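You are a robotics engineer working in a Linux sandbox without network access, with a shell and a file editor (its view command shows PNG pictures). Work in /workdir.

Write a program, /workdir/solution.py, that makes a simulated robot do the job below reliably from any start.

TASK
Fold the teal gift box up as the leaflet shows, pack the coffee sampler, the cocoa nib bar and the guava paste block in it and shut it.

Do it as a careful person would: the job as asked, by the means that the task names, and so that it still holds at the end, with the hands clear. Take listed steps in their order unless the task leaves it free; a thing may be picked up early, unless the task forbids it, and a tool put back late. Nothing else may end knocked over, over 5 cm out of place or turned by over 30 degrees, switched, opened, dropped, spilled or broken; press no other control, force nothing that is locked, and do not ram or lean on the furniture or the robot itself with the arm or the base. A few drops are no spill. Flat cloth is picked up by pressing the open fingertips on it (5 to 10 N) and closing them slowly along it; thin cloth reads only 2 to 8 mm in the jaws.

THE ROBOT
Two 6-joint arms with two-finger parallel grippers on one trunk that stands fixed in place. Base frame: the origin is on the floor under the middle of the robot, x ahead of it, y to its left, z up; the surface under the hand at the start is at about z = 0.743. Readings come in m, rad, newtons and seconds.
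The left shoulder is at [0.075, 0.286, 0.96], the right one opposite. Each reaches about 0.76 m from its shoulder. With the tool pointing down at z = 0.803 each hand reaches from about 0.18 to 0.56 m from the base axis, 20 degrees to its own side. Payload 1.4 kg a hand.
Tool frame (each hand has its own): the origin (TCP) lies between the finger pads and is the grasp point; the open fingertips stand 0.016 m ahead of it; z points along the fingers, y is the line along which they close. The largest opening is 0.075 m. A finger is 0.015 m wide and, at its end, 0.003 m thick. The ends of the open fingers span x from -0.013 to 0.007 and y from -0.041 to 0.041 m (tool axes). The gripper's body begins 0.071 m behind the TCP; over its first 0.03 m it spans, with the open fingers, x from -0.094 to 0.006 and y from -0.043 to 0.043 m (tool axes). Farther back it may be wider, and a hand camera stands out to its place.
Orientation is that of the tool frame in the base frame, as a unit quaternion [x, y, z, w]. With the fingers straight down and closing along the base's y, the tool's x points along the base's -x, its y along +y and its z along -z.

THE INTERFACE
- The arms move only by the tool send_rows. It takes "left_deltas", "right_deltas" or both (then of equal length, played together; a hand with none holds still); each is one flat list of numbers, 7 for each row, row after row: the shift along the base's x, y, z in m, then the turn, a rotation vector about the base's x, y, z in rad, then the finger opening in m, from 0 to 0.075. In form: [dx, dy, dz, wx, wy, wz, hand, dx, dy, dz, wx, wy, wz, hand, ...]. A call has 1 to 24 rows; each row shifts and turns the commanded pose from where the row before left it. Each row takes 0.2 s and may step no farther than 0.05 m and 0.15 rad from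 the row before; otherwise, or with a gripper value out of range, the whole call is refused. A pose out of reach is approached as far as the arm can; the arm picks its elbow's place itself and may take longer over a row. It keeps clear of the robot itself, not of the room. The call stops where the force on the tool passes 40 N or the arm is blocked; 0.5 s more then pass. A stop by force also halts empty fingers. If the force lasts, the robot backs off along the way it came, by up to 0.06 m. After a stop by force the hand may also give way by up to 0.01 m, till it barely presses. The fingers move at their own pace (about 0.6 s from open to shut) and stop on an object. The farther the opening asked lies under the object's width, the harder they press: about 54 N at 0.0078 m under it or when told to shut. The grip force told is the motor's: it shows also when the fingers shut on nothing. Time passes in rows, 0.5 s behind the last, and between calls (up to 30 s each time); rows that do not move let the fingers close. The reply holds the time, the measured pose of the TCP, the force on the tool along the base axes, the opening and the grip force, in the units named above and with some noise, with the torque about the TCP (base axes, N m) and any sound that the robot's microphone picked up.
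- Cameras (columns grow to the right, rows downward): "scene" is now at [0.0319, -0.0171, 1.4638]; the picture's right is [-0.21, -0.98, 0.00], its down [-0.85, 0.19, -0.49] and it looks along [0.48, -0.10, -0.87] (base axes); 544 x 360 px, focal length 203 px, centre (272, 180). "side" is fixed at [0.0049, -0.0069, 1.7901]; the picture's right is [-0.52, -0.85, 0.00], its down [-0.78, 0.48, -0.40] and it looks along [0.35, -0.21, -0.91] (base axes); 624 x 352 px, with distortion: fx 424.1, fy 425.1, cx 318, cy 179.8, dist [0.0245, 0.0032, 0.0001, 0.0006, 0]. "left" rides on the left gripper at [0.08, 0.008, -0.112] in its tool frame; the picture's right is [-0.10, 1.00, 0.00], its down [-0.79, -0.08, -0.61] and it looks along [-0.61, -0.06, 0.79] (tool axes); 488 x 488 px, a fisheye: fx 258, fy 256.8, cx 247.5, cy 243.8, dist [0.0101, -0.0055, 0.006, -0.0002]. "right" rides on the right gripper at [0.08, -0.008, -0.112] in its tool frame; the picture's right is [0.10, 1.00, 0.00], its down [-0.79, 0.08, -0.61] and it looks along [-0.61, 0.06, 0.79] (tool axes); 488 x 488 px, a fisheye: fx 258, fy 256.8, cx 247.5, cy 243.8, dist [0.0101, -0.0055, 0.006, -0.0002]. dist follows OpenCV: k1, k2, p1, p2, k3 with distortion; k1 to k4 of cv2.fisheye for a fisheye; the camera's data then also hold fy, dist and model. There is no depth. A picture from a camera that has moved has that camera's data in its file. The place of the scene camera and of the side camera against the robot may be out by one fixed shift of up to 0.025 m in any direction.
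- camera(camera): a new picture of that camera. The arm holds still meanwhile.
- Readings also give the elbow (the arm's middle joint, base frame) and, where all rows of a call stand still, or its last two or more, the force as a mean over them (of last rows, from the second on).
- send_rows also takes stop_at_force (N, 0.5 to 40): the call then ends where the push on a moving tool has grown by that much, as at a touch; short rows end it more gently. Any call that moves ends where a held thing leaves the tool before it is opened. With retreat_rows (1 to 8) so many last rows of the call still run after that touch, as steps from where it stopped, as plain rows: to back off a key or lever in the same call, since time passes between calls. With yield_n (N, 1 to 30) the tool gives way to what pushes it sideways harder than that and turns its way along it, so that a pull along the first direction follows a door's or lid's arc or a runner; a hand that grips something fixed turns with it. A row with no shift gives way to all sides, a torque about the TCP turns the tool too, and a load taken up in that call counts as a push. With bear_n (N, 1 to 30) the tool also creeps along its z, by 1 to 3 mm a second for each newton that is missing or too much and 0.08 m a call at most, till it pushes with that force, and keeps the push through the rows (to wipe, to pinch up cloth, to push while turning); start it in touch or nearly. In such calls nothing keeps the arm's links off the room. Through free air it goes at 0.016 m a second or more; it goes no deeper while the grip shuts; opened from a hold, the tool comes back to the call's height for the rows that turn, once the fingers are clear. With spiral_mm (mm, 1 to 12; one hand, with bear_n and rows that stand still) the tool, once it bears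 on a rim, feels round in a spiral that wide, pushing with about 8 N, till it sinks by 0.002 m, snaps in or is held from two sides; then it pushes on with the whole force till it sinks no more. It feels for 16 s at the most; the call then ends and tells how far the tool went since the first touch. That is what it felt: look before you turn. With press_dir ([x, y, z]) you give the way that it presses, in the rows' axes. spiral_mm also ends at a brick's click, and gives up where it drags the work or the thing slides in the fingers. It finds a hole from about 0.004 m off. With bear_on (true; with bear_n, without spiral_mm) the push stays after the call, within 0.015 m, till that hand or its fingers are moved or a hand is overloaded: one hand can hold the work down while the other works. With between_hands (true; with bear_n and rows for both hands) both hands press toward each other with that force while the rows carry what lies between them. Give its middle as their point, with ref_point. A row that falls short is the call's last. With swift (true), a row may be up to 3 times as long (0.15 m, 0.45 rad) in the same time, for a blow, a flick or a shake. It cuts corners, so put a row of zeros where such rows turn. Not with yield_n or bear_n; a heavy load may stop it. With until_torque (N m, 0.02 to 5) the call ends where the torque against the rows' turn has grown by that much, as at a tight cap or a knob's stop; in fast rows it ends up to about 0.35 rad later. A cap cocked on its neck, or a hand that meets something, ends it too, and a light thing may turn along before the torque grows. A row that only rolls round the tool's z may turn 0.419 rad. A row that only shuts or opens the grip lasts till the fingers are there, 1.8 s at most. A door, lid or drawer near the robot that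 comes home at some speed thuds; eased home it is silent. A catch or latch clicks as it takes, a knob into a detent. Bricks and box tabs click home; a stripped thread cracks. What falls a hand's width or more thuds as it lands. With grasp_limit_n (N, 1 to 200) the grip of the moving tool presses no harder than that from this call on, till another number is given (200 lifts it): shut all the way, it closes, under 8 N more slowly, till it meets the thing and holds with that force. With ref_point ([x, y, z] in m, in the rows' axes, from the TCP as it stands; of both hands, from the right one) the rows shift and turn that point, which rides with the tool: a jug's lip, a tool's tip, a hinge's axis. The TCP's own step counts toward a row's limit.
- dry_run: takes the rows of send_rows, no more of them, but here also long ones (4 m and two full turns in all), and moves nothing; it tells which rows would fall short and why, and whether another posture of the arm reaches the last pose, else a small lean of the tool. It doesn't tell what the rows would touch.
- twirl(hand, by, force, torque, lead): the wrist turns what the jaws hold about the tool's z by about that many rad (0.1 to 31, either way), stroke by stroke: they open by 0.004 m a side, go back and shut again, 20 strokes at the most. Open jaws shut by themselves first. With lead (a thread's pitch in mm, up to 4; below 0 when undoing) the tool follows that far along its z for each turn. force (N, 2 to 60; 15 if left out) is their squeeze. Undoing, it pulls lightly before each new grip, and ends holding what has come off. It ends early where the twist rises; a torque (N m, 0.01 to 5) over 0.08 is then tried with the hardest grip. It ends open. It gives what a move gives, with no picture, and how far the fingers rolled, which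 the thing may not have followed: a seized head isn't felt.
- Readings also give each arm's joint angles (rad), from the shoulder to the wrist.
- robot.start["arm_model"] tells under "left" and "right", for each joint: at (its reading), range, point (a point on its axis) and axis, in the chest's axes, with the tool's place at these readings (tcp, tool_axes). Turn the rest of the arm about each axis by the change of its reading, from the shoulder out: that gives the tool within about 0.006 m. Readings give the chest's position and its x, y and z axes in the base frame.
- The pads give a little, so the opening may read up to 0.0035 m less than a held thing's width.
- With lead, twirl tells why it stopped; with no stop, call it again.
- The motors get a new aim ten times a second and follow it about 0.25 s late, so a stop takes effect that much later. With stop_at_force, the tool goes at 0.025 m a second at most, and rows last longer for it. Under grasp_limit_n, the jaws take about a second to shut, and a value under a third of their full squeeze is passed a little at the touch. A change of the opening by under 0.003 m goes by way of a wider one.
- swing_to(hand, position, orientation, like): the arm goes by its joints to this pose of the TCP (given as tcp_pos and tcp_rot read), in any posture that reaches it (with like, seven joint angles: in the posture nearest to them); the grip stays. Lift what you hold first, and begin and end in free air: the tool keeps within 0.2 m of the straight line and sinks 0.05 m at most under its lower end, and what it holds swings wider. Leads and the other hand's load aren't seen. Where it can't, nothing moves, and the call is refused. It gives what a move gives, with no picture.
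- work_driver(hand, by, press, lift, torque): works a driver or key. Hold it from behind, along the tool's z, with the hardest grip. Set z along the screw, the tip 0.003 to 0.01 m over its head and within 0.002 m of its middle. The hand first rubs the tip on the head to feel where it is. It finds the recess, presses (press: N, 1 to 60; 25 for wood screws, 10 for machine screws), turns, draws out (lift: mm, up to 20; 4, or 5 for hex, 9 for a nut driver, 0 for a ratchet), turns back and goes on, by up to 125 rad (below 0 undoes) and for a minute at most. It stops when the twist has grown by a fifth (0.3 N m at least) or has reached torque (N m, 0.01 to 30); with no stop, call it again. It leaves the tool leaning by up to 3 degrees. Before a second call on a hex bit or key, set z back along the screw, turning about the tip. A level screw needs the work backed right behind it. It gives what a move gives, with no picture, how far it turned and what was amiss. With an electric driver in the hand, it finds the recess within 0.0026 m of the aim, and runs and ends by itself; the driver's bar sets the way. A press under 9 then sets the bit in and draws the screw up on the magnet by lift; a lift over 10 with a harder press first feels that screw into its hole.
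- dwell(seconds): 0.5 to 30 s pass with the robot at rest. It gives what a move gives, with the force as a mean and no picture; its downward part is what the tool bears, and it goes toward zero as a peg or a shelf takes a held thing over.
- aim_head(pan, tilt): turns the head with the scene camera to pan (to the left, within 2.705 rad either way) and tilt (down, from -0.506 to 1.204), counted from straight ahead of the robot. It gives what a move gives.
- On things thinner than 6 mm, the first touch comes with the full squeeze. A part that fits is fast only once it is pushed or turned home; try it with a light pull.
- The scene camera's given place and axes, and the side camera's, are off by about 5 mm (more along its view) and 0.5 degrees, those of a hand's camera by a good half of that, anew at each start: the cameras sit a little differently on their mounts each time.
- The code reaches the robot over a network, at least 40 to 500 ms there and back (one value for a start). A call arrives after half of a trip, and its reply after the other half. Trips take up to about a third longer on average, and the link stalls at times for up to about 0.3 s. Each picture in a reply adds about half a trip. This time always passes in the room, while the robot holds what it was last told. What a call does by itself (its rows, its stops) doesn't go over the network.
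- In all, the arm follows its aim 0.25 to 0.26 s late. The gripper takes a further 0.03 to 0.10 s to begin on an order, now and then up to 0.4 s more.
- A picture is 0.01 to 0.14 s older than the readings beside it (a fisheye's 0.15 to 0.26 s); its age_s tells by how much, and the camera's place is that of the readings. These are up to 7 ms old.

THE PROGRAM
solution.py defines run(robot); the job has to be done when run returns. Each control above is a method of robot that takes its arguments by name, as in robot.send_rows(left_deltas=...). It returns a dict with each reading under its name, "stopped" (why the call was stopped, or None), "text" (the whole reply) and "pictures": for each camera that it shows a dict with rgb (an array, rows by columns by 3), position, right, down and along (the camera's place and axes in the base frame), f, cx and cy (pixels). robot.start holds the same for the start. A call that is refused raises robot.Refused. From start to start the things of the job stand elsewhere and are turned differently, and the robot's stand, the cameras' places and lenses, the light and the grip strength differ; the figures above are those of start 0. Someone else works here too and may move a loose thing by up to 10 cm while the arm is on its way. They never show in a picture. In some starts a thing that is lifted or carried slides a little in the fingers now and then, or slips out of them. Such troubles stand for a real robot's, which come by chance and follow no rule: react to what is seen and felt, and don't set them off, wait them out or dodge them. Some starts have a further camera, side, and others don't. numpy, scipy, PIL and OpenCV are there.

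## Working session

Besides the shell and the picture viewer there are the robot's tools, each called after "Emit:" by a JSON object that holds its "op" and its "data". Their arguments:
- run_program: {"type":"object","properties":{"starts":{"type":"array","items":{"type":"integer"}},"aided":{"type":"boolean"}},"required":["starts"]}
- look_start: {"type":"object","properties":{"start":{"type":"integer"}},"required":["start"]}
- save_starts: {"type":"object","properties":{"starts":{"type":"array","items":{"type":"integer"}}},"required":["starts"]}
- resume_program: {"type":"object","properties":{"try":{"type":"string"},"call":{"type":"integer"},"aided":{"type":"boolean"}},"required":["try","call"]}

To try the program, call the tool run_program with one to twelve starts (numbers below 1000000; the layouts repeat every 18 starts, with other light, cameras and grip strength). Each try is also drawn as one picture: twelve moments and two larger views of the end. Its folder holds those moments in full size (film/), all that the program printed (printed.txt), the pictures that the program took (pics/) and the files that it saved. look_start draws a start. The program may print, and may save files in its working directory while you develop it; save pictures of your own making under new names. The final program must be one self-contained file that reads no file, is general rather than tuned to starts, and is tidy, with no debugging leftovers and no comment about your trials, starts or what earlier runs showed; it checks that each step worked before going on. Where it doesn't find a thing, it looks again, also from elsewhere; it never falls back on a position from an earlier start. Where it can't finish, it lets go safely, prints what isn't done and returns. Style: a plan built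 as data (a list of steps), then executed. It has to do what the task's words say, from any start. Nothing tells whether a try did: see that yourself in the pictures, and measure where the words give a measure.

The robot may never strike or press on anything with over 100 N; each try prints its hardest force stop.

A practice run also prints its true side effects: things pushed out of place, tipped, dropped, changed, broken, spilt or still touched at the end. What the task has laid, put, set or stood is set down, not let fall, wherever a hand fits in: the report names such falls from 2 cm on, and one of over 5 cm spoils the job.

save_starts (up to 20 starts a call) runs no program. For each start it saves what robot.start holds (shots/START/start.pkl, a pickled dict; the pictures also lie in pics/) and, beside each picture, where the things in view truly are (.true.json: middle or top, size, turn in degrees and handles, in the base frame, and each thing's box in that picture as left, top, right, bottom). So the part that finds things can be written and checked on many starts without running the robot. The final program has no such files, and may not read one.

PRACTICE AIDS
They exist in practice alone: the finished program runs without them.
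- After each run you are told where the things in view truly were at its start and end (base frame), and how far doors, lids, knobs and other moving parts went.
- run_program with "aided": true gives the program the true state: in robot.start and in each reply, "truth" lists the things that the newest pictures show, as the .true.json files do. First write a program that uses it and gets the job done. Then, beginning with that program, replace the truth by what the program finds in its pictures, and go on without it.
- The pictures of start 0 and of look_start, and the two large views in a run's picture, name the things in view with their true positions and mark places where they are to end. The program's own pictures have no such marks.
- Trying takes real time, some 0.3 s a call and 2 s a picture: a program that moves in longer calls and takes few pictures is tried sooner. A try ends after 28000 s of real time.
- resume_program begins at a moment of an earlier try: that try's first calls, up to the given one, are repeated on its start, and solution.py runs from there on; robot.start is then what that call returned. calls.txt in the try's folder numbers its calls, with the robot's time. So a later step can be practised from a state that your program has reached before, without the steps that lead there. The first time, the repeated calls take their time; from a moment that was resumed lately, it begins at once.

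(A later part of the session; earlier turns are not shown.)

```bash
    for flip, skew, nod, lean in product((0, 180), (0, -12, 12, -24, 24), nods, (0,) if goal is None else (0, -8, 8, -15, 15)):
        hold = Hold(hand, flip + skew, nod, lean)
        spots = [place] if goal is None else [place, (*goal, -90 - hold.twist)]
        margin = job.arms.margin(hand, *[at_good(job, name, hold, spot, up) for spot in spots for up in (0, 55, 100)])
        if margin > 0.03:
            rated.append((min(margin, 0.25) - abs(skew) / 100 - abs(lean) / 100 - abs(nod - 25) / 600, hold))
    return max(rated, default=(0, None))[1]


def holds(job, name, hand):
    return abs(job.arms.opening(hand) + 1.5 - GOODS[name].size[0]) < 6


def pick(job, name, choose):
    """Picks a good up, looking again till it lies where the hand expects it."""
    for _ in range(4):
        if name not in job.goods:
            job.survey([name])
        hold = name in job.goods and choose()
        if not hold:
            raise Trouble(f'the {name} is out of sight or reach')
        place = job.goods[name]
        job.arms.swing({hold.hand: at_good(job, name, hold, place, 100)})
        if job.spot(job.sight.take(hold.hand), name, place, 140) <= 0.8:
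            del job.goods[name]
        elif np.abs(offset(place, job.goods[name])).max() < 20:
            break
    else:
        raise Trouble(f'the {name} was lost from sight')
    hand, at = hold.hand, partial(at_good, job, name, hold, job.goods[name])
    job.go(hand, at(40))
    job.arms.settle(hand, within=3)
    job.go(hand, at(3), step=12)
    job.go(hand, at())
    job.arms.settle(hand)
    job.go(hand, *[at(grip=0)] * 6, grasp_limit_n=30)
    rep(job, 'grip', hand)  #D
    if not holds(job, name, hand):
        raise Trouble(f'the hand missed the {name}')
    job.arms.trim[hand][:] = 0
    job.go(hand, at(35, 0), carrying=True)
    return hold


def in_the_way(job, spot):
    """Whether a good at this spot could be touched while the box is slid about and folded."""
    place = job.sight.place
    for _ in range(8):
        goal = next_stroke(job, place)
        for share in (0, 0.5, 1):
            origin, B = frame(place + offset(place, goal) * share)
            if np.linalg.norm(origin[:2] + CARD.points @ B[:2, :2].T - spot[:2], axis=1).min() < 70:
                return True
        place = goal
    return abs(spot[1]) < (340 if spot[0] < 600 else 230)


def free_spots(job, name):
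    """Spots of bare table beside the work, the best first."""
    x0, y0, _ = job.goods[name]
    u, v = np.meshgrid(np.arange(-60.0, 61, 6), np.arange(-48.0, 49, 6))
    wide = np.meshgrid(np.arange(200.0, 620, 6), np.arange(-560.0, 560, 6))
    bare = np.float32(np.max([table_map(view, *wide)[0] for view in job.table_views], 0))
    spots = []
    for x, y in product(range(290, 540, 30), np.sign(y0) * np.array([375, 410, 445, 480])):
        others = [place for other, place in job.goods.items() if other != name]
        if not in_the_way(job, (x, y)) and all(np.hypot(x - p[0], y - p[1]) > 108 for p in others):
            share = cv2.remap(bare, np.float32(x + u - 200) / 6, np.float32(y + v + 560) / 6, cv2.INTER_LINEAR)
            own = np.hypot(x + u - x0, y + v - y0) < 65
            if np.maximum(share, own).mean() > 0.96:
                spots.append((np.hypot(x - x0, y - y0) + 0.6 * abs(x - 400), (x, y)))
    return [spot for _, spot in sorted(spots)]


PACKING_NODS = (24, 29, 34, 40)


def lies_ready(job, name):
    return name in job.goods and not in_the_way(job, job.goods[name]) and bool(best_hold(job, name, PACKING_NODS))


def set_aside(job, name):
    """Lays a good lengthwise beside the work."""
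    chosen = {}

    def choose():
        for spot in free_spots(job, name)[:6]:
            chosen['spot'], hold = spot, best_hold(job, name, range(-10, 51, 10), spot)
            if hold:
                return hold

    hold = pick(job, name, choose)
    place = np.array([*chosen['spot'], -90 - hold.twist])
    hand, at = hold.hand, partial(at_good, job, name, hold, place)
    log('aside', hold, place)  #D
    job.arms.swing({hand: at(45, 0)}, carrying=True)
    job.go(hand, at(12, 0), at(0, 0), step=12, carrying=True)
    job.arms.settle(hand, within=2.5)
    job.go(hand, *[at(0)] * 4, at(40), at(100))
    job.goods[name] = place
    if job.spot(job.sight.take(hand), name, place, 140) <= 0.8:
        del job.goods[name]


def in_box(job, name):
    """A good's X, Y and turn in the box's frame."""
    shift = offset(job.sight.place, job.goods[name])
    return np.r_[rot_z(-job.sight.place[2])[:2, :2] @ shift[:2], wrap(2 * shift[2]) / 2]


def is_packed(job, name):
    if name not in job.goods:
        return False
    X, Y, angle = in_box(job, name)
    half = np.abs(rot_z(angle)[:2, :2]) @ GOODS[name].size[:2] / 2
    return abs(X) + half[0] < 86 and abs(Y) + half[1] < 60


def pack(job, name):
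    """Lays a good in its slot in the box."""
    if name in job.goods and not best_hold(job, name, PACKING_NODS):
        set_aside(job, name)
    hold = pick(job, name, lambda: best_hold(job, name, PACKING_NODS))
    hand, (entry, slot, tilt) = hold.hand, SLOTS[name]
    origin, B = frame(job.sight.place)
    slid = np.zeros(2)

    def at(X, up, grip=0):
        place = np.r_[origin[:2] + B[:2, :2] @ ([X, 2] - slid), job.sight.place[2] - hold.twist]
        return at_good(job, name, hold, place, up + 3, grip, tilt)

    job.arms.swing({hand: at(SIDE[hand] * 250, 45)}, carrying=True)
    job.go(hand, at(SIDE[hand] * 190, 90), carrying=True)
    job.go(hand, at(entry, 90), at(entry, 66), carrying=True)
    job.arms.settle(hand)
    rep(job, 'over', hand); snap(job, hand, 'over')  #D
    job.go(hand, at(entry, 27), step=15, carrying=True)
    job.arms.settle(hand)
    job.go(hand, at(entry, 4), at(slot, 2), at(slot, 0), step=8, carrying=True)
    rep(job, 'down', hand)  #D
    gap = GOODS[name].size[0] + 6
    job.go(hand, *[at(slot, 0, gap)] * 3, at(slot + 27 * sin(tilt), 27, gap), step=10)
    job.go(hand, at(slot + 60 * sin(tilt), 107, gap))
    del job.goods[name]
    job.spot(job.sight.take(hand), name, origin, 70, level=3, border=0)
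    job.hover([hand])
E
sed -i 's/    def swing(self, goals):/    def swing(self, goals, **options):/; s/        self.move(paths, step=45)/        self.move(paths, step=45, **options)/' a_core.py; rm d_steps.py
cat > d2_walls.py <<'E'


# ---------------------------------------------------------------- moving the box

def next_stroke(job, place):
    """Where one more stroke takes the flat blank on its way to the first working place."""
    change = offset(place, berth(np.clip(job.leaflet - 325, 285, 370)))
    goal = place + change / max(1, abs(change[2]) / 45, np.linalg.norm(change[:2]) / 130)
    goal[0] = min(goal[0], max(job.leaflet - 20 - (CARD.points @ rot_z(goal[2])[0, :2]).max(), 285))
    return goal


def drag(job, goal, press=10):
    """Both hands press on the card and slide it to a new place."""
    start, walls = job.sight.place.copy(), job.sight.folds['back'] > 55
    change = offset(start, goal)

    def spot(hand, t):
        bearing = start[2] + 90 + change[2] * t if walls else change[2] * (t - 0.5)
        return start[:2] + 1.1 * change[:2] * t + rot_z(bearing)[:2, :2] @ [0, -SIDE[hand] * (135 if walls else 100)]

    def at(hand, t, Z, force=0, pull=0, floor=0):
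        x, y = spot(hand, t)
        along = spot(hand, t + 0.01) - (x, y)
        way = job.way(hand, 0, 0, Z, nod=max(np.interp(x, [450, 600], [0, 30]), 24 * walls), lean=8, place=(x, y, -90), floor=floor)
        return way._replace(push=np.r_[along / (np.linalg.norm(along) + 1e-9) * force * pull, -force])

    job.both(at, (0, 110), (0, 12), step=45)
    job.both(at, (0, -1, 0, 0, -9), (0, 3, press), step=10)
    job.both(at, *[(t, 3, press, 0.35) for t in np.linspace(0, 1, 5)], step=12)
    job.arms.settle(*HANDS, within=4)
    job.both(at, (1, 3, press))
    job.sight.place[:] = start + change
    job.arms.forget()
    job.both(at, (1, 6), (1, 20), (1, 110))


def on_side_wall(job, hand, grip=0, press=0, up=0, place=None):
    return job.way(hand, 94.5, 10 - up * 0.6, 28 + up, nod=32, grip=grip, push=(0, 0, -press), place=place)


def take_side_walls(job, *hands):
    def move(*specs, **options):
        job.arms.move({h: [on_side_wall(job, h, *spec) for spec in specs] for h in hands}, **options)

    move((50, 0, 80), (50, 0, 50))
    job.arms.settle(*hands, within=3)
    move((50,), step=15)
    move(*[()] * 5, grasp_limit_n=25)


def carry(job, goal):
    """Both hands take the finished side walls and slide the box to a new place."""
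    take_side_walls(job, *HANDS)
    job.both(partial(on_side_wall, job), (0, 0, 2), (0, 0, 2, goal), (0, 0, 0, goal), step=10)
    job.sight.place[:] = goal
    job.arms.settle(*HANDS, within=3)
    job.both(partial(on_side_wall, job), *[(45,)] * 3, (45, 0, 80), step=15)


# ---------------------------------------------------------------- the first creases

def pinch(job, hand, X, Y, axis, sign, most, length, now, hold=9, meanwhile=None, **how):
    """Raises a flap that lies low: one fingertip pins the card behind the crease, the other takes the flap's edge.

    The hand then tilts about the first fingertip, by up to most degrees of lean or nod (axis).
    """
    span, press, level = 7 + length * cos(now), np.interp(now, [4, 18], [20, 12]), -3.2

    def at(Z, press=0, tilt=level, gap=75, grip=None, out=0):
        return job.way(hand, X + out, Y, Z, gap=gap, grip=grip, push=(0, 0, -press), floor=-9, **{axis: sign * tilt}, **how)

    rise = next((n for n in range(int(most), 0, -2) if job.arms.margin(hand, at(3, 0, n, span)) > 0.1), 0)
    job.go(hand, at(90), at(25))
    job.go(hand, at(9), step=10)
    job.arms.settle(hand)
    job.go(hand, at(-1), at(-1), at(3, press), step=10)
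    rep(job, 'land', hand, how['finger'])  #D
    grip = span - 15
    job.go(hand, *[at(3, press, level, span, grip)] * 4, grasp_limit_n=15)
    gap = job.arms.opening(hand)
    rep(job, f'shut {span:.0f}', hand, how['finger'])  #D
    job.go(hand, at(3, press, 8, gap, grip), at(3, 10, rise, gap - 3, grip), step=10 if now > 8 else 30)
    rep(job, f'risen {rise}', hand, how['finger'])  #D
    if now > 22 and sign < 0:
        gap, grip = grip - 8, grip - 12
        job.go(hand, *[at(3, 10, rise, gap, grip)] * 2)
    if meanwhile:
        meanwhile(now + rise - 8)
        low, out = rise, [at(10, 0, rise, out=25), at(28, 0, rise, out=65), at(80, 0, rise * 0.6, out=90)]
    else:
        job.arms.wait(hold)
        low = max(rise - 0.4 * (now + rise) - 2, 0)
        out = [drawn_back(at(28, 0, low), 30), at(110, 0, low * 0.4)]
    job.go(hand, at(3, 10, low, gap, grip), step=10)
    job.go(hand, at(3, 10, low, (gap + 75) / 2), *[at(3, 10, low)] * 2, at(4, 0, low), *out)
    job.arms.forget()
    return 0.6 * (now + rise - 8)


def start_side_flap(job, hand):
    """Bends the end of a side flap up a little, so that a finger gets under it later."""
    job.hover([OTHER[hand]])
    name = f'{hand} inner'
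    job.sight.expect({name: pinch(job, hand, 160, 0, 'lean', -1, 42, 63, max(job.sight.folds[name], 0), hold=1, finger=-1)})


def start_back(job):
    now = max(job.sight.folds['back'], 0)
    job.hover(['left'])
    job.sight.expect({'back': pinch(job, 'right', 118, 53.5, 'nod', 1, min(56, 78 - now), 62, now, roll=90, finger=-1)})


def start_front(job):
    now = max(job.sight.folds['front'], 0)
    job.hover(['right'])
    job.sight.expect({'front': pinch(job, 'left', 62, -54.5, 'nod', -1, 44, 64, now, roll=90, finger=1)})


# ---------------------------------------------------------------- the front and back walls

def front_wall(job, top=149):
    """Grips the front wall and folds it far over, so that it springs back to upright."""
    hand, near = 'left', berth(332)

    def at(a, grip=0, r=35, out=0, press=0, place=None):
        return job.way(hand, 55 + max(r - 60, 0) * 0.3, -61.5 - r * cos(a) - out * sin(a), 1.5 + r * sin(a) - out * cos(a),
                       lean=42, roll=90, nod=90 - a, grip=grip, push=(0, 0, -press), place=place)

    now = job.sight.folds['front']
    first = min(now + 30, 88)
    out = np.interp(now, [58, 80], [12, 0])
    job.hover(['right'])
    job.go(hand, at(90, 75, 120, 25), at(first, 75, 85, out), at(first, 75, 42, out), step=20)
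    job.arms.settle(hand)
    job.go(hand, at(first, 50, 42, out), at(first, 25, 40, out / 2), *[at(first, 0, 36)] * 2, grasp_limit_n=200)
    rep(job, 'grip', hand)  #D
    job.go(hand, at(90, r=46), at(90, r=46, place=near), step=15)
    job.sight.place[:] = near
    job.arms.settle(hand)
    job.go(hand, *[at(90, r=32)] * 2, step=5)
    r = np.clip(job.tip(hand)[2] - 1, 30, 46)
    job.arms.forget()
    job.go(hand, *[at(a, r=r, press=(a - 90) / 8) for a in (105, 120, 135, top)])
    rep(job, 'over', hand)  #D
    job.sight.expect({'front': 86})
    job.arms.wait(10)
    job.go(hand, *[at(a, r=r) for a in (135, 120, 105, 88)])
    job.go(hand, *[at(88, 45, r)] * 3, at(88, 45, 110))


def back_wall(job, top=148):
    """Both hands grip the back wall by its ears and fold it far over."""
    far, now = berth(410), job.sight.folds['back']

    def at(hand, a, grip=0, out=0, press=0, up=0, place=None):
        r = 43 + up + max(out - 50, 0) * 0.5
        return job.way(hand, 133 + out, 61.5 + r * cos(a), 1.5 + r * sin(a) + np.interp(a, [70, 90], [0, 1]),
                       lean=52, roll=90, nod=a - 90, grip=grip, push=(0, 0, -press), place=place)

    def take(a):
        job.go('left', at('left', a, 75, 45), at('left', a, 75), step=15)
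        job.go('left', *[at('left', a)] * 2, grasp_limit_n=200)
        rep(job, f'take {a:.0f}', 'left')  #D

    job.go('left', job.way('left', 220, -20, 150, lean=40, roll=90, gap=75), at('left', 80, 75, 100))
    if now < 55:
        pinch(job, 'right', 118, 53.5, 'nod', 1, min(52, 90 - now), 62, now, meanwhile=take, roll=90, finger=-1)
    else:
        take(min(now + 10, 88))
    job.arms.move({'left': [at('left', 88)],
                   'right': [job.way('right', 230, 20, 110, lean=30, roll=90, gap=75), at('right', 88, 75, 100)]})
    job.go('right', at('right', 88, 75), step=15)
    job.go('right', *[at('right', 88)] * 2, grasp_limit_n=200)
    job.go('left', *[at('left', 88, 25)] * 3, *[at('left', 88)] * 4)
    rep(job, 'both', 'right')  #D
    job.both(at, (88, 0, 0, 0, 3), (88, 0, 0, 0, 3, far), step=15)
    job.sight.place[:] = far
    job.both(at, *[(a, 0, 0, (a - 88) / 30) for a in (105, 120, 135, top)])
    rep(job, 'over', 'right')  #D
    job.sight.expect({'back': 80})
    job.arms.wait(10)
    job.both(at, (130,), (115,), (100,), (86,))
    job.both(at, *[(86, 50)] * 3, (86, 50, 70))


# ---------------------------------------------------------------- the ears

ENDS = {'back': 1, 'front': -1}
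EAR_ANGLES = [0, 25, 55, 80, 100, 115, 130, 145]
EAR_TILTS = {'back': dict(lean=[50, 50, 50, 49, 47, 40, 30, 30], nod=[8, 8, 15, 14, 20, 30, 30, 30],
                          roll=[0, 10, 55, 78, 80, 80, 80, 80]),
             'front': dict(lean=[30, 33, 46, 48, 48, 48, 46, 40], nod=[32, 32, 22, 12, 3, 0, 0, -8],
                           roll=[80, 80, 80, 80, 80, 75, 62, 60])}


def fold_ear(job, hand, wall, top):
    """A fingertip pushes an ear far in, so that it springs back to a right angle."""
    name, end = f'{hand} {wall} ear', ENDS[wall]
    how = partial(ramp, xs=EAR_ANGLES, **EAR_TILTS[wall])

    def at(a, r=44, high=None, force=None, off=6):
        high = high or np.interp(a, [0, 75, 150], [17, 30, 13])
        force = np.clip(a / 45, 0, 9) if force is None else force
        return job.behind(hand, name, (95 + r, end * (61.5 + high)), {name: a}, force, off, **how(a))

    job.go(hand, job.way(hand, 220, end * 60, 100, **how(0)), at(-15, 85, 25, 0, 9), at(-18, 44, 20, 0, 9))
    job.go(hand, *[at(a) for a in (*range(15, 130, 15), top)], step=10)
    rep(job, f'{wall} top', hand)  #D
    job.sight.expect({name: 88})
    job.arms.wait(10)
    job.go(hand, at(130, high=16), at(110, high=18), at(90, 44, 20, 0), at(72, 44, 22, 0),
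           job.way(hand, 190, end * 15, 80, **how(72)), step=12)


def ear_is_in(job, hand, wall):
    return job.sight.folds[f'{hand} {wall} ear'] > 70


def fold_ears(job, hand):
    """Folds the two ears of one side in while the other hand holds the base down."""
    other = OTHER[hand]

    def pin(Z, press=0, floor=3):
        return job.way(other, 45 + max(Z, 0) * 0.3, -max(Z, 0) * sin(10), Z, lean=32, roll=90, nod=10, floor=floor,
                       push=(0, 0, -press))

    job.hover([hand])
    job.go(other, pin(110), pin(20))
    job.go(other, *[pin(-9, 0, -1)] * 2, pin(0, 12), step=10)
    for wall, top in (('back', 142), ('front', 140)):
        if not ear_is_in(job, hand, wall):
            fold_ear(job, hand, wall, top)
    job.go(other, pin(0), pin(30), pin(110))


# ---------------------------------------------------------------- the side walls

def square_walls(job):
    """Draws the front and back walls upright by two ears. The left hand keeps hold of its ear."""
    walls = {'left': 'back', 'right': 'front'}

    def at(hand, grip=50, up=0, a=None, press=0):
        end, a = ENDS[walls[hand]], a or job.sight.folds[walls[hand]]
        Y, Z = 61.5 + 24 * cos(a) - 40 * sin(a), 1.5 + 24 * sin(a) + 40 * cos(a)
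        nod = (40 if end > 0 else 22) - end * (90 - a)
        return job.way(hand, 94, end * Y - up * sin(nod) * 0.6, Z + up, nod=nod, grip=grip, push=(0, 0, -press))

    job.both(at, (50, 90), (50, 45))
    job.arms.settle(*HANDS)
    job.both(at, (50,), step=15)
    job.arms.settle(*HANDS)
    job.both(at, *[(0,)] * 4, grasp_limit_n=200)
    job.both(at, (0, 0, 91, 3), (0, 0, 92, 6), step=8)
    rep(job, 'square', 'left'); rep(job, 'square', 'right')  #D
    job.go('right', *[at('right', 40, 0, 90)] * 3, at('right', 40, 70, 90))


def roll_over(job, hand):
    """One finger lifts a side flap and rolls it over the ears; the other keeps the outer wall upright."""
    def at(t, off=4, **own):
        how = {**ramp(t, range(8), outer=[0, 25, 55, 85, 90, 90, 90, 90], bend=[0, 32, 42, 52, 62, 95, 125, 150],
                      nod=[12, 20, 25, 25, 25, 25, 25, 25], lean=[56, 50, 32, 15, 12, 3, 0, 0],
                      gap=[0, 0, 0, 0, 44, 48, 44, 34], force=[0, 1, 1.5, 2, 2.5, 3, 3, 2],
                      spot=[212, 212, 204, 194, 194, 200, 208, 216]), **own}
        bend = how.pop('bend')
        folds = {f'{hand} outer': how.pop('outer'), f'{hand} top': max(bend - 50, bend / 4), f'{hand} inner': min(50, bend * 0.75)}
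        return job.behind(hand, f'{hand} inner', (how.pop('spot'), -5), folds, off=off, finger=-1, floor=8, **how)

    job.go(hand, at(0, -90, spot=255), at(0, -20, spot=250))
    job.go(hand, at(0, -3, spot=245), at(0, -3), step=10)
    rep(job, 'under', hand, -1)  #D
    job.go(hand, *[at(t) for t in np.arange(0.5, 4.1, 0.5)], step=8)
    rep(job, 'roll4', hand, -1)  #D
    job.go(hand, *[at(t) for t in np.arange(4.5, 7.1, 0.5)], step=8)
    job.sight.expect({f'{hand} outer': 75, f'{hand} top': 60, f'{hand} inner': 75})
    job.arms.wait(4)
    rep(job, 'roll7', hand, -1)  #D


def press_home(job, hand):
    """Squeezes a rolled wall and presses it down with the palm till its tabs click."""
    def at(Z, grip, press=0):
        return job.way(hand, 94.5, 22, Z, nod=45, grip=grip, push=(0, 0, -press))

    def astride(gap, Y=22, nod=45):
        return job.way(hand, 100 + (gap - 10) / 6, Y, 24, nod=nod, gap=gap, finger=1)

    heard = job.arms.heard
    job.go(hand, astride(32, 10, 35), step=8)
    for _ in range(3):
        job.go(hand, astride(26), step=8)
        job.go(hand, astride(18), *[at(24, 0)] * 7, grasp_limit_n=200)
        tab(job, 'squeezed', hand)  #D
        for press, squeeze in ((10, 18), (18, 18), (20, 12), (22, 8), (22, 4)):
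            job.go(hand, *[at(15, 0, press)] * 3, step=8, grasp_limit_n=squeeze)
            tab(job, f'palm{press}', hand)  #D
        job.go(hand, *[at(15, 26, press)] * 3, at(18, 26, 3), grasp_limit_n=200)
        tab(job, 'open', hand)  #D
        if job.arms.heard > heard:
            job.clicked.add(hand)
            break


def side_wall(job, hand):
    """Rolls one side wall over the ears while the other hand holds the box."""
    other = OTHER[hand]
    if other in job.clicked:
        take_side_walls(job, other)
        job.go(other, on_side_wall(job, other, press=4))
    else:
        square_walls(job)
    roll_over(job, hand)
    press_home(job, hand)
    for h in (hand, other):
        way = drawn_back(job.arms.way[h], 0)._replace(grip=40 if other in job.clicked or hand in job.clicked else 75)
        job.go(h, way, way, way, drawn_back(way, 90), step=15)
    job.sight.expect({'front': 89, 'back': 84})
E
python3 - <<'E'
s=open('/workdir/src/a_core.py').read()
s=s.replace('''    def settle(self''','''    def forget(self):
        for h in HANDS:
            self.trim[h] = np.zeros(3)

    def settle(self''')
open('/workdir/src/a_core.py','w').write(s)
E
cat > d3_lid.py <<'E'


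# ---------------------------------------------------------------- the lid

def flip(job, hands, *rolls):
    job.arms.move({h: [job.way(h, 240, 0, 200, lean=50, nod=10, roll=roll, gap=75) for roll in rolls] for h in hands}, step=45)


def fold_tuck(job, top=130):
    """The left hand holds the lid and braces it while a fingertip of the right bends the tuck over."""
    def lid(out, grip, press=0):
        way = job.behind('left', 'lid', (58, 206), {}, off=0, lean=68, roll=-90, nod=job.sight.folds['back'] - 90, grip=grip)
        return drawn_back(way, out)._replace(push=np.array([0, 0, -press]))

    def at(a, force=0, off=5):
        how = ramp(a, [0, 30, 60, 90], lean=[60, 48, 36, 30], nod=[-6, 2, 8, 15], roll=[94, 96, 96, 90])
        return job.behind('right', 'tuck', (20, 290), {'tuck': a}, force, off, **how)

    def bend(*steps):
        ways = [at(a, force) for a, force in steps]
        braces = [hold._replace(push=hold.push - w.push, point=hold.R.T @ (w.p + w.R @ w.point - hold.p)) for w in ways]
        job.arms.move({'right': ways, 'left': braces}, step=10)

    hold = lid(0, 0, 3)
    flip(job, ['left'], 0, -90)
    job.go('left', lid(120, 75), lid(90, 75))
    job.arms.settle('left')
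    job.go('left', lid(0, 75), step=15)
    job.arms.settle('left')
    job.go('left', *[lid(0, 0)] * 5, hold, grasp_limit_n=200)
    rep(job, 'lid', 'left')  #D
    job.go('right', job.way('right', 190, 40, 230, lean=55, roll=90), job.way('right', 125, 95, 230, lean=60, nod=-3, roll=92),
           at(-15, 0, 14))
    for a in np.linspace(0, top, 9)[1:]:
        bend(*[(b, 0.05 * (b + 18)) for b in (a - top / 16, a)])
        job.arms.correct(*HANDS, most=20)
    job.arms.settle(*HANDS, within=2, most=20)
    rep(job, 'top', 'right')  #D
    job.sight.expect({'tuck': 76})
    job.arms.wait(10)
    for h in HANDS:
        job.arms.trim[h] *= 0.3
    bend((top - 20, top * 0.025), (top * 0.7, top * 0.008), (top * 0.55, 0), (top * 0.42, 0))
    job.go('left', hold)
    job.go('right', job.way('right', 200, 30, 240, lean=50, roll=90), step=20)
    job.go('left', *[lid(0, 40)] * 3, lid(110, 40))
    flip(job, ['left'], -90, 0)


def start_wings(job, top=90):
    """Grips both wings and turns them as far as the wrists go."""
    def at(hand, a, grip, r=32):
        return job.behind(hand, f'{hand} wing', (87.2 + r, 186 + (r - 32) * 0.35), {f'{hand} wing': a}, off=0,
                          lean=np.interp(a, [0, 85], [61, 71]), roll=90, yaw=-a, grip=grip)

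    flip(job, HANDS, 90)
    job.both(at, (0, 60, 100), (0, 60, 70))
    job.arms.settle(*HANDS, within=3)
    job.both(at, (0, 60), step=15)
    job.both(at, *[(0, 0)] * 5, grasp_limit_n=200)
    job.both(at, *[(a, 0) for a in np.linspace(0, top, 6)], step=15)
    rep(job, 'top', 'right')  #D
    rest = 0.56 * top
    job.sight.expect({f'{h} wing': rest for h in HANDS})
    job.arms.wait(5)
    job.both(at, (top * 0.8, 0), (rest, 0), *[(rest, 30)] * 3, (rest, 30, 80), step=15)
    flip(job, HANDS, 90)


def fold_wings(job, top=156):
    """Pushes both wings in and squeezes them against the lid, so that they spring back to right angles."""
    def at(hand, a, force=0, gap=None, r=35, out=0, off=4):
        across = r * sin(a) - off * cos(a) + 1.5
        way = job.behind(hand, f'{hand} wing', (87.2 + r, 192), {f'{hand} wing': a}, 0, off, lean=64, roll=-90, finger=1,
                         gap=gap or across)
        inward = frame(job.sight.place)[1][:, 0] * -SIDE[hand]
        return way._replace(push=inward * force, p=way.p - inward * out)

    now = min(job.sight.folds[f'{h} wing'] for h in HANDS)
    flip(job, HANDS, 0, -90)
    job.both(at, (now, 0, 60, 44, 70), (now, 0, 60, 44, 22))
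    job.arms.settle(*HANDS, within=2)
    for a, gap, r in ((66, 60, 43), (82, 60, 40), (98, 56, 37), (112, 50, 35)):
        job.both(at, (a, 0.07 * (a - now * 0.7), gap, r), step=10)
        job.arms.correct(*HANDS)
    job.both(at, *[(116, 5)] * 2, (128, 6))
    job.arms.correct(*HANDS)
    job.both(at, (135, 6), (145, 6), *[(top, 5, None, 35, 0, 1.5)] * 3, step=10, grasp_limit_n=200)
    job.arms.settle(*HANDS, within=3)
    rep(job, 'top', 'right', 1)  #D
    job.sight.expect({f'{h} wing': 92 for h in HANDS})
    job.arms.wait(10)
    job.arms.forget()
    job.both(at, (135,), (115, 0, 48), (95, 0, 58), (85, 0, 58), (85, 0, 58, 35, 80), step=15)
    flip(job, HANDS, -90, 0)


def shut(job, top=132):
    """Pinches the tuck towards the lid, lowers the lid till the tuck is inside and presses it home."""
    hand = 'right'

    def on(panel, spot, tilt, tuck):
        R, t = folded({**job.sight.folds, 'lid': tilt + 90 - job.sight.folds['back'], 'tuck': tuck})[panel]
        return (R @ [0, spot, -1.5] + t)[1:]

    def nip(tilt, tuck, press=0, r=34, wider=0, up=0):
        """One fingertip on the tuck, the other behind the lid, which leans forward by tilt."""
        nod = max(tilt - 90 + tuck / 2, -20)
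        Y, Z = on('tuck', 246.1 + r, tilt, tuck) + rot_z(nod)[:2, :2] @ [-wider / 2, up + 4]
        span = (r * sin(tuck) - 1.5 * cos(tuck) + 1.5) / cos(tilt - nod)
        return job.way(hand, 10, Y, Z, lean=42, roll=90, nod=nod, finger=-1, gap=span + wider,
                       push=(0, press * sin(tilt), -press * cos(tilt)))

    def flat(tilt, nod, gap, press, up=0):
        Y, Z = on('lid', 246.1 - 24, tilt, 0)
        return job.way(hand, 10, Y, Z + 4 + up, lean=42, roll=90, nod=nod, finger=1, gap=gap,
                       push=(0, -press * cos(tilt), -press * sin(tilt)))

    def stop(off, out=0, up=0):
        return job.way(OTHER[hand], 30 + out, -66 - off, 25 + out * 0.3 + up, lean=45, nod=12, roll=90)

    now = job.sight.folds['tuck']
    job.arms.move({hand: [job.way(hand, 170, 25, 225, lean=42, roll=90, grip=60), nip(0, now, wider=20, up=24)],
                   OTHER[hand]: [stop(20, 130, 60), stop(14, 20), stop(1)]})
    job.arms.settle(*HANDS)
    job.go(hand, nip(0, now, wider=20, up=2), nip(-3, 95, 3, wider=8), nip(-3, 108, 6, wider=2), nip(-3, 122, 8), step=8)
    job.arms.correct(hand)
    job.go(hand, nip(-3, 128, 8), *[nip(-3, top, 7)] * 3, step=8)
    rep(job, 'nipped', hand, -1)  #D
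    for tilt in (15, 30, 45, 60, 72):
        job.arms.correct(hand)
        job.go(hand, nip(tilt, top, 5), step=8)
        rep(job, f'lid{tilt} {job.arms.miss(hand, job.arms.way[hand]).round()}', hand, -1)  #D
    job.arms.correct(hand)
    snap(job, 'scene', 'half')  #D
    job.go(hand, nip(73, 125, 2, 30), nip(74, 112, 0, 22), flat(74, 30, 34, 2), flat(75, 12, 60, 3), step=8)
    rep(job, 'off', hand, 1)  #D
    job.go(hand, flat(82, 12, 60, 5), flat(90, 12, 60, 10), flat(90, 12, 60, 16), step=8)
    job.sight.expect({'lid': 90, 'tuck': 91, 'back': 90})
    job.arms.wait(10)
    job.arms.move({hand: [flat(90, 12, 60, 0, 4), flat(90, 12, 60, 0, 70)], OTHER[hand]: [stop(14, 20), stop(20, 130, 60)]}, step=15)
E
cat > e_plan.py <<'E'


# ---------------------------------------------------------------- the plan

HIGH_POSES = [((130, -20, 150), dict(lean=10)), ((110, 40, 110), dict(lean=25, roll=70))]
LOW_POSES = [((110, -40, 130), dict(lean=5)), ((170, 0, 50), dict(lean=-10)), ((90, -60, 60), dict(lean=20, roll=90)),
             ((120, 90, 60), dict(lean=35, nod=15))]


def get_bearings(job):
    """Finds the blank, the leaflet and the goods, and learns the arms' errors."""
    job.hover(HANDS, 290, 0, 200, roll=0, place=berth(300))
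    job.find_blank()
    job.calibrate(HIGH_POSES + LOW_POSES[1:], berth(np.clip(job.sight.place[0], 320, 400)))
    gauge(job)  #D
    job.survey(list(GOODS))
    job.robot.aim_head(pan=0, tilt=1.05)
    job.leaflet = np.median([find_leaflet(view) for view in job.table_views[2::3] + [job.find_blank()]])
    log('leaflet', job.leaflet, [find_leaflet(view) for view in job.table_views])  #D


def slide_blank(job):
    drag(job, next_stroke(job, job.sight.place))
    job.hover(HANDS, 300, -20, 170)
    job.find_blank()


def blank_in_place(job):
    return (np.abs(offset(job.sight.place, next_stroke(job, job.sight.place))) < [12, 20, 5]).all()


def take_measure(job):
    job.calibrate(LOW_POSES, job.sight.place.copy())
    gauge(job)  #D
    job.measured = True


def folds_over(angle, *names):
    return lambda job: all(job.sight.folds[name] > angle for name in names)


# A step: what it is for, its action, the test of its result, how often it may be tried, the creases that it
# changes (None: the box needs no new look) and the range of distances at which the box has to stand for it.
Step = namedtuple('Step', 'aim act done tries creases stand', defaults=(3, None, None))
WINGS = ('left wing', 'right wing')

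PLAN = [
    Step('find the things on the table', get_bearings, lambda job: job.leaflet and len(job.goods) == len(GOODS)),
    *[Step(f'lay the {name} ready', partial(set_aside, name=name), partial(lies_ready, name=name), 4) for name in GOODS],
    Step('slide the blank in front of the robot', slide_blank, blank_in_place, 10),
    Step('measure the blank', take_measure, lambda job: job.measured),
    *[Step(f'start the {hand} side flap', partial(start_side_flap, hand=hand), folds_over(11, f'{hand} inner'), 4,
           [f'{hand} inner']) for hand in ('left', 'right')],
    Step('start the back wall', start_back, folds_over(29, 'back'), 6, ['back']),
    Step('start the front wall', start_front, folds_over(42, 'front'), 8, ['front'], (358, 385)),
    Step('fold the front wall up', front_wall, folds_over(76, 'front'), 3, ['front'], (350, 395)),
    Step('fold the back wall up', back_wall, folds_over(68, 'back'), 3, ['back', 'lid'], (315, 350)),
    *[Step(f'fold the {hand} ears in', partial(fold_ears, hand=hand),
           lambda job, hand=hand: all(ear_is_in(job, hand, wall) for wall in ENDS), 3,
           [f'{hand} {wall} ear' for wall in ENDS] + ['front', 'back'], (395, 435)) for hand in ('right', 'left')],
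    *[Step(f'roll the {hand} side wall over the ears', partial(side_wall, hand=hand), lambda job, hand=hand: hand in job.clicked, 3,
           [f'{hand} {part}' for part in ('outer', 'top', 'inner')] + ['front', 'back'], (395, 435)) for hand in ('right', 'left')],
    *[Step(f'pack the {name}', partial(pack, name=name), partial(is_packed, name=name), 4, [], (385, 435)) for name in GOODS],
    Step('fold the tuck', fold_tuck, folds_over(62, 'tuck'), 3, ['tuck'], (385, 435)),
    Step('start the wings', start_wings, folds_over(35, *WINGS), 3, WINGS, (330, 355)),
    Step('fold the wings in', fold_wings, folds_over(86, *WINGS), 3, WINGS, (330, 370)),
    Step('shut the lid', shut, folds_over(84, 'lid'), 4, ['lid', 'tuck'], (335, 362))]


def attempt(job, action, creases):
    """Runs an action, gets out of any trouble and looks at the box again."""
    before, spread = job.sight.shape.copy(), 3
    try:
        action(job)
    except (Trouble, job.robot.Refused) as trouble:
        print(f'  trouble: {trouble}')
        in_trouble(job, trouble)  #D
        job.let_go()
        spread = 12
    if creases is not None:
        job.look(before, creases, spread)


def bring_box(job, nearest, farthest):
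    """Moves the box until it stands square in a range of distances."""
    goal = berth((nearest + farthest) / 2)
    for _ in range(3):
        if (np.abs(offset(job.sight.place, goal)) < [(farthest - nearest) / 2, 25, 7]).all():
            break
        log('-- bring', goal)  #D
        attempt(job, partial(carry if len(job.clicked) == 2 else drag, goal=goal), [])


def perform(job, step):
    for _ in range(step.tries):
        if step.done(job):
            break
        announce(job, step)  #D
        if step.stand:
            bring_box(job, *step.stand)
        attempt(job, step.act, step.creases)
    if not step.done(job):
        raise Trouble(f'it did not work in {step.tries} tries')


def run(robot):
    job = Job(robot)
    for index, step in enumerate(PLAN):
        try:
            perform(job, step)
        except Trouble as trouble:
            job.let_go()
            print(f'Stopped at "{step.aim}": {trouble}. Not done:', '; '.join(later.aim for later in PLAN[index:]))
            return
    print('The box is folded, packed and shut.')
E
sed -i 's/        self.clicked = set()/        self.measured = False\n        self.clicked = set()        # the sides whose tabs are home/' c_job.py
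cd ../dev; cp dbg.py dbg_old.py; cat > dbg.py <<'E'


import pickle, base64, zlib, traceback, sys
np.set_printoptions(precision=1, suppress=True, linewidth=220, legacy='1.25')
_LOG = []
def log(*a):
    if not _LOG: _LOG.append(open('log.txt', 'w'))
    _LOG[0].write(' '.join(str(x) for x in a) + '\n'); _LOG[0].flush()
def print(*a): log('PRINT', *a)
def key(n): return n.replace('teal gift box ', '').replace(' wall top', ' top').replace(' wall', '').replace('lid wing', 'wing').replace(' flap', '')
def short(n): return ''.join(w[0] for w in n.split()).upper() if ' ' in n else n
class Spy:
    def __init__(s, robot, n0=0):
        s.rb = robot; s.start = robot.start; s.Refused = robot.Refused; s.last = dict(robot.start); s.n = n0; s.k = 0; s.tag = ''; s.job = None; s.T = {}; s.stage = ''; s.prev = {}
    def __getattr__(s, name):
        def call(**k):
            s.n += 1
            r = getattr(s.rb, name)(**k); s.last = {**s.last, **r}
            for t in r.get('truth') or []: s.T[key(t['name'])] = dict(t, n=s.n)
            if name == 'camera':
                s.k += 1; c = k['camera']; d = dict(s.last); d['pictures'] = {c: r['pictures'][c]}
                if s.job: d['state'] = s.job.sight.state.copy(); d['spread'] = np.float32(s.job.sight.spread)
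                pickle.dump(d, open(f'shot{s.k:03d}_{s.tag or s.stage}_{c}.pkl', 'wb'))
            else:
                note = [l[:110] for l in r['text'].split('\n') if l and not l.startswith(('time', 'left_', 'right_', 'chest', 'head', 'left joints', 'right joints', 'stops so far'))]
                if note: log(f"  !{s.n} t={s.last['time']:.0f}", *note)
            return r
        return call
def truth(j, age=0): return {n: t for n, t in j.robot.T.items() if t['n'] >= j.robot.n - age}
def true_place(j):
    b = j.robot.T.get('teal gift box'); return b and np.array([b['centre'][0] * 1e3, b['centre'][1] * 1e3, b['yaw']])
def true_good(j, n):
    b = j.robot.T.get(n); return b and f"true{np.array([*np.array(b['centre']) * 1e3 - [0, 0, 743], b['yaw']]).astype(int)}" + (f"tilt{b['tilt']}" if b['tilt'] else '')
def changed(j):
    out = []
    for n, t in sorted(truth(j).items()):
        if 'now' in t and abs(t['now'] - j.robot.prev.get(n, 0)) > 2.5: out.append(f"{short(n)}={t['now']:.0f}"); j.robot.prev[n] = t['now']
    return ' '.join(out)
def rep(j, tag='', hand=None, finger=0):
    b = j.robot.T.get('teal gift box')
    pos = f"{hand[0]}{j.tip(hand, finger).round().astype(int)} g{j.arms.opening(hand):.0f} F{(frame(j.sight.place)[1].T @ j.robot.last[hand + '_force']).round().astype(int)}" if hand else ''
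    log(f"  {j.robot.n} {tag}", pos, b and f"box{true_place(j).astype(int)}" + (f" tilt{b['tilt']} z{b['centre'][2]}" if b['tilt'] else ''), changed(j))
def tab(j, tag, hand):
    T = truth(j); t, i = (T.get(f'{hand} {n}', {}).get('now') for n in ('top', 'inner'))
    log(' ', j.robot.n, tag, j.tip(hand).round(), f"g{j.arms.opening(hand):.1f} gf{j.robot.last[hand + '_grip_force']} F{np.round(j.robot.last[hand + '_force'])} t={t} i={i} heard={j.arms.heard}")
def gauge(j):
    if true_place(j) is not None: j.gauge = offset(true_place(j), j.sight.place); log('gauge', j.gauge, 'errors', [np.degrees(j.arms.errors[h][:6]) for h in HANDS])
def compare(j):
    T = truth(j, 6); f = j.sight.folds; tp = true_place(j); seen = getattr(j, 'said', {}); j.said = dict(f)
    log(' look', j.sight.note, j.sight.place.round(), tp is not None and f"err{offset(tp, j.sight.place) - getattr(j, 'gauge', 0)}",
        ' '.join(f"{short(n)}={a:.0f}" + (f"({T[n]['now']:.0f})" if n in T else '') for n, a in f.items() if abs(a - seen.get(n, 0)) > 3 or n in T and abs(T[n]['now'] - a) > 5))
def snap(j, cam, tag): j.robot.tag = tag; j.robot.camera(camera=cam); j.robot.tag = ''
def note_margin(arms, h, ways):
    m = arms.margin(h, *ways)
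    if m < 0:
        w = min(ways, key=lambda w: arms.margin(h, w)); f = sys._getframe()
        names = []
        while f and len(names) < 6: names.append(f'{f.f_code.co_name}:{f.f_lineno}'); f = f.f_back
        log('  margin', h, round(m, 2), w.p.round(), np.array2string(joints_for(h, w.p, w.R, arms.errors[h])[0], precision=2), names[2:5])
def in_trouble(j, e):
    log('TROUBLE', repr(e)[:100], [f'{f.name}:{f.lineno}' for f in traceback.extract_tb(e.__traceback__)][1:-1])
    for h in HANDS: rep(j, 'exc', h); snap(j, h, 'exc')
    snap(j, 'scene', 'exc')
def save(j, name, index):
    a = j.arms; d = {k: v for k, v in j.__dict__.items() if k not in ('robot', 'arms', 'sight', 'table_views')}
    st = dict(n=j.robot.n, index=index, job=d, state=j.sight.state, spread=j.sight.spread, sent=a.sent, joints=a.joints, slack=a.slack, way={h: tuple(w) for h, w in a.way.items()}, reply={k: v for k, v in j.robot.last.items() if k != 'pictures'})
    pickle.dump(st, open(f'state_{name}.pkl', 'wb'))
def announce(j, step):
    i = PLAN.index(step); j.count = getattr(j, 'count', {}); j.count[i] = j.count.get(i, 0) + 1; name = f'{i}{"abcdefghijkl"[j.count[i] - 1]}'; j.robot.stage = name
    log(f"== {name} {step.aim} call {j.robot.n} t={j.robot.last['time']:.0f}"); save(j, name, i)
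STATE = None; LAST = 99
def run(robot):
    spy = Spy(robot); st = STATE and pickle.loads(zlib.decompress(base64.b64decode(STATE)))
    if st: spy.start = {**st['reply'], **robot.start}; spy.last = dict(spy.start); spy.n = st['n']
    j = Job(spy); spy.job = j; first = 0
    if st:
        j.__dict__.update(st['job']); j.count = {}; j.sight.state[:] = st['state']; j.sight.spread = st['spread']; a = j.arms; first = st['index']
        a.sent, a.joints, a.slack, a.way = st['sent'], st['joints'], st['slack'], {h: Way(*w) for h, w in st['way'].items()}
    try:
        for step in PLAN[first:LAST + 1]: perform(j, step)
        log('FINISHED')
        if LAST + 1 < len(PLAN): announce(j, PLAN[LAST + 1])
    except Exception as e:
        log('EXC', repr(e)[:150], [f'{f.name}:{f.lineno}' for f in traceback.extract_tb(e.__traceback__)][1:])
    log('end t=', j.robot.last['time'])
E
cat > mk.sh <<'E'
#!/bin/bash
# mk.sh LAST [RUNDIR-prefix STATE]   (extra code in $X)
cd /workdir/dev; cat $(LC_ALL=C ls ../src/*.py) dbg.py $X > ../solution.py; echo "LAST = $1" >> ../solution.py
[ -n "$2" ] && python3 -c "
import base64,zlib,glob,pickle
b=open(glob.glob('/workdir/runs/$2*/state_$3.pkl')[0],'rb').read(); print('call',pickle.loads(b)['n'])
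open('../solution.py','a').write('\nSTATE=%r\n'%base64.b64encode(zlib.compress(b)))"
python3 -m py_compile ../solution.py
E
LC_ALL=C ls ../src; ./mk.sh 9; python3 -c "import numpy; print(numpy.__version__)"; sed -n 1,30p stub.py
```

```text
a_core.py
b_see.py
bb_things.py
c_job.py
d1_goods.py
d2_walls.py
d3_lid.py
e_plan.py
2.3.5
import sys,pickle,json,glob,os,runpy,numpy as np
from scipy.spatial.transform import Rotation as Rot
s=int(sys.argv[1]); st=pickle.load(open(f'/workdir/shots/{s}/start.pkl','rb'))
th={}
for f in glob.glob(f'/workdir/shots/{s}/pics/*.true.json'):
    for t in json.load(open(f))['things']: th.setdefault(t['name'],t)
st['truth']=list(th.values())
class R:
    Refused=RuntimeError
    start=st
    def __init__(s): s.r=dict(st); s.r['text']=''
    def send_rows(s,**k):
        s.r=dict(s.r)
        for h in('left','right'):
            if h+'_deltas' in k:
                D=np.reshape(k[h+'_deltas'],(-1,7)); p=np.array(s.r[h+'_tcp_pos']); q=Rot.from_quat(s.r[h+'_tcp_rot'])
                assert len(D)<=24
                for d in D:
                    assert np.linalg.norm(d[:3])<=.05 and np.linalg.norm(d[3:6])<=.15,d
                    p=p+d[:3]; q=Rot.from_rotvec(d[3:6])*q
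                s.r[h+'_tcp_pos']=list(p); s.r[h+'_tcp_rot']=list(q.as_quat()); s.r['time']+=.2*len(D)+.7
        return s.r
    def camera(s,camera): return {'pictures':{camera:st['pictures'][camera]}}
    def dwell(s,seconds): return s.r
    def aim_head(s,**k): return s.r
    def dry_run(s,**k): return {'text':''}
os.makedirs('/tmp/stub',exist_ok=True); os.chdir('/tmp/stub'); r=R()
runpy.run_path(sys.argv[2] if len(sys.argv)>2 else '/workdir/solution.py')['run'](r); print('ok',r.r['time'])
```

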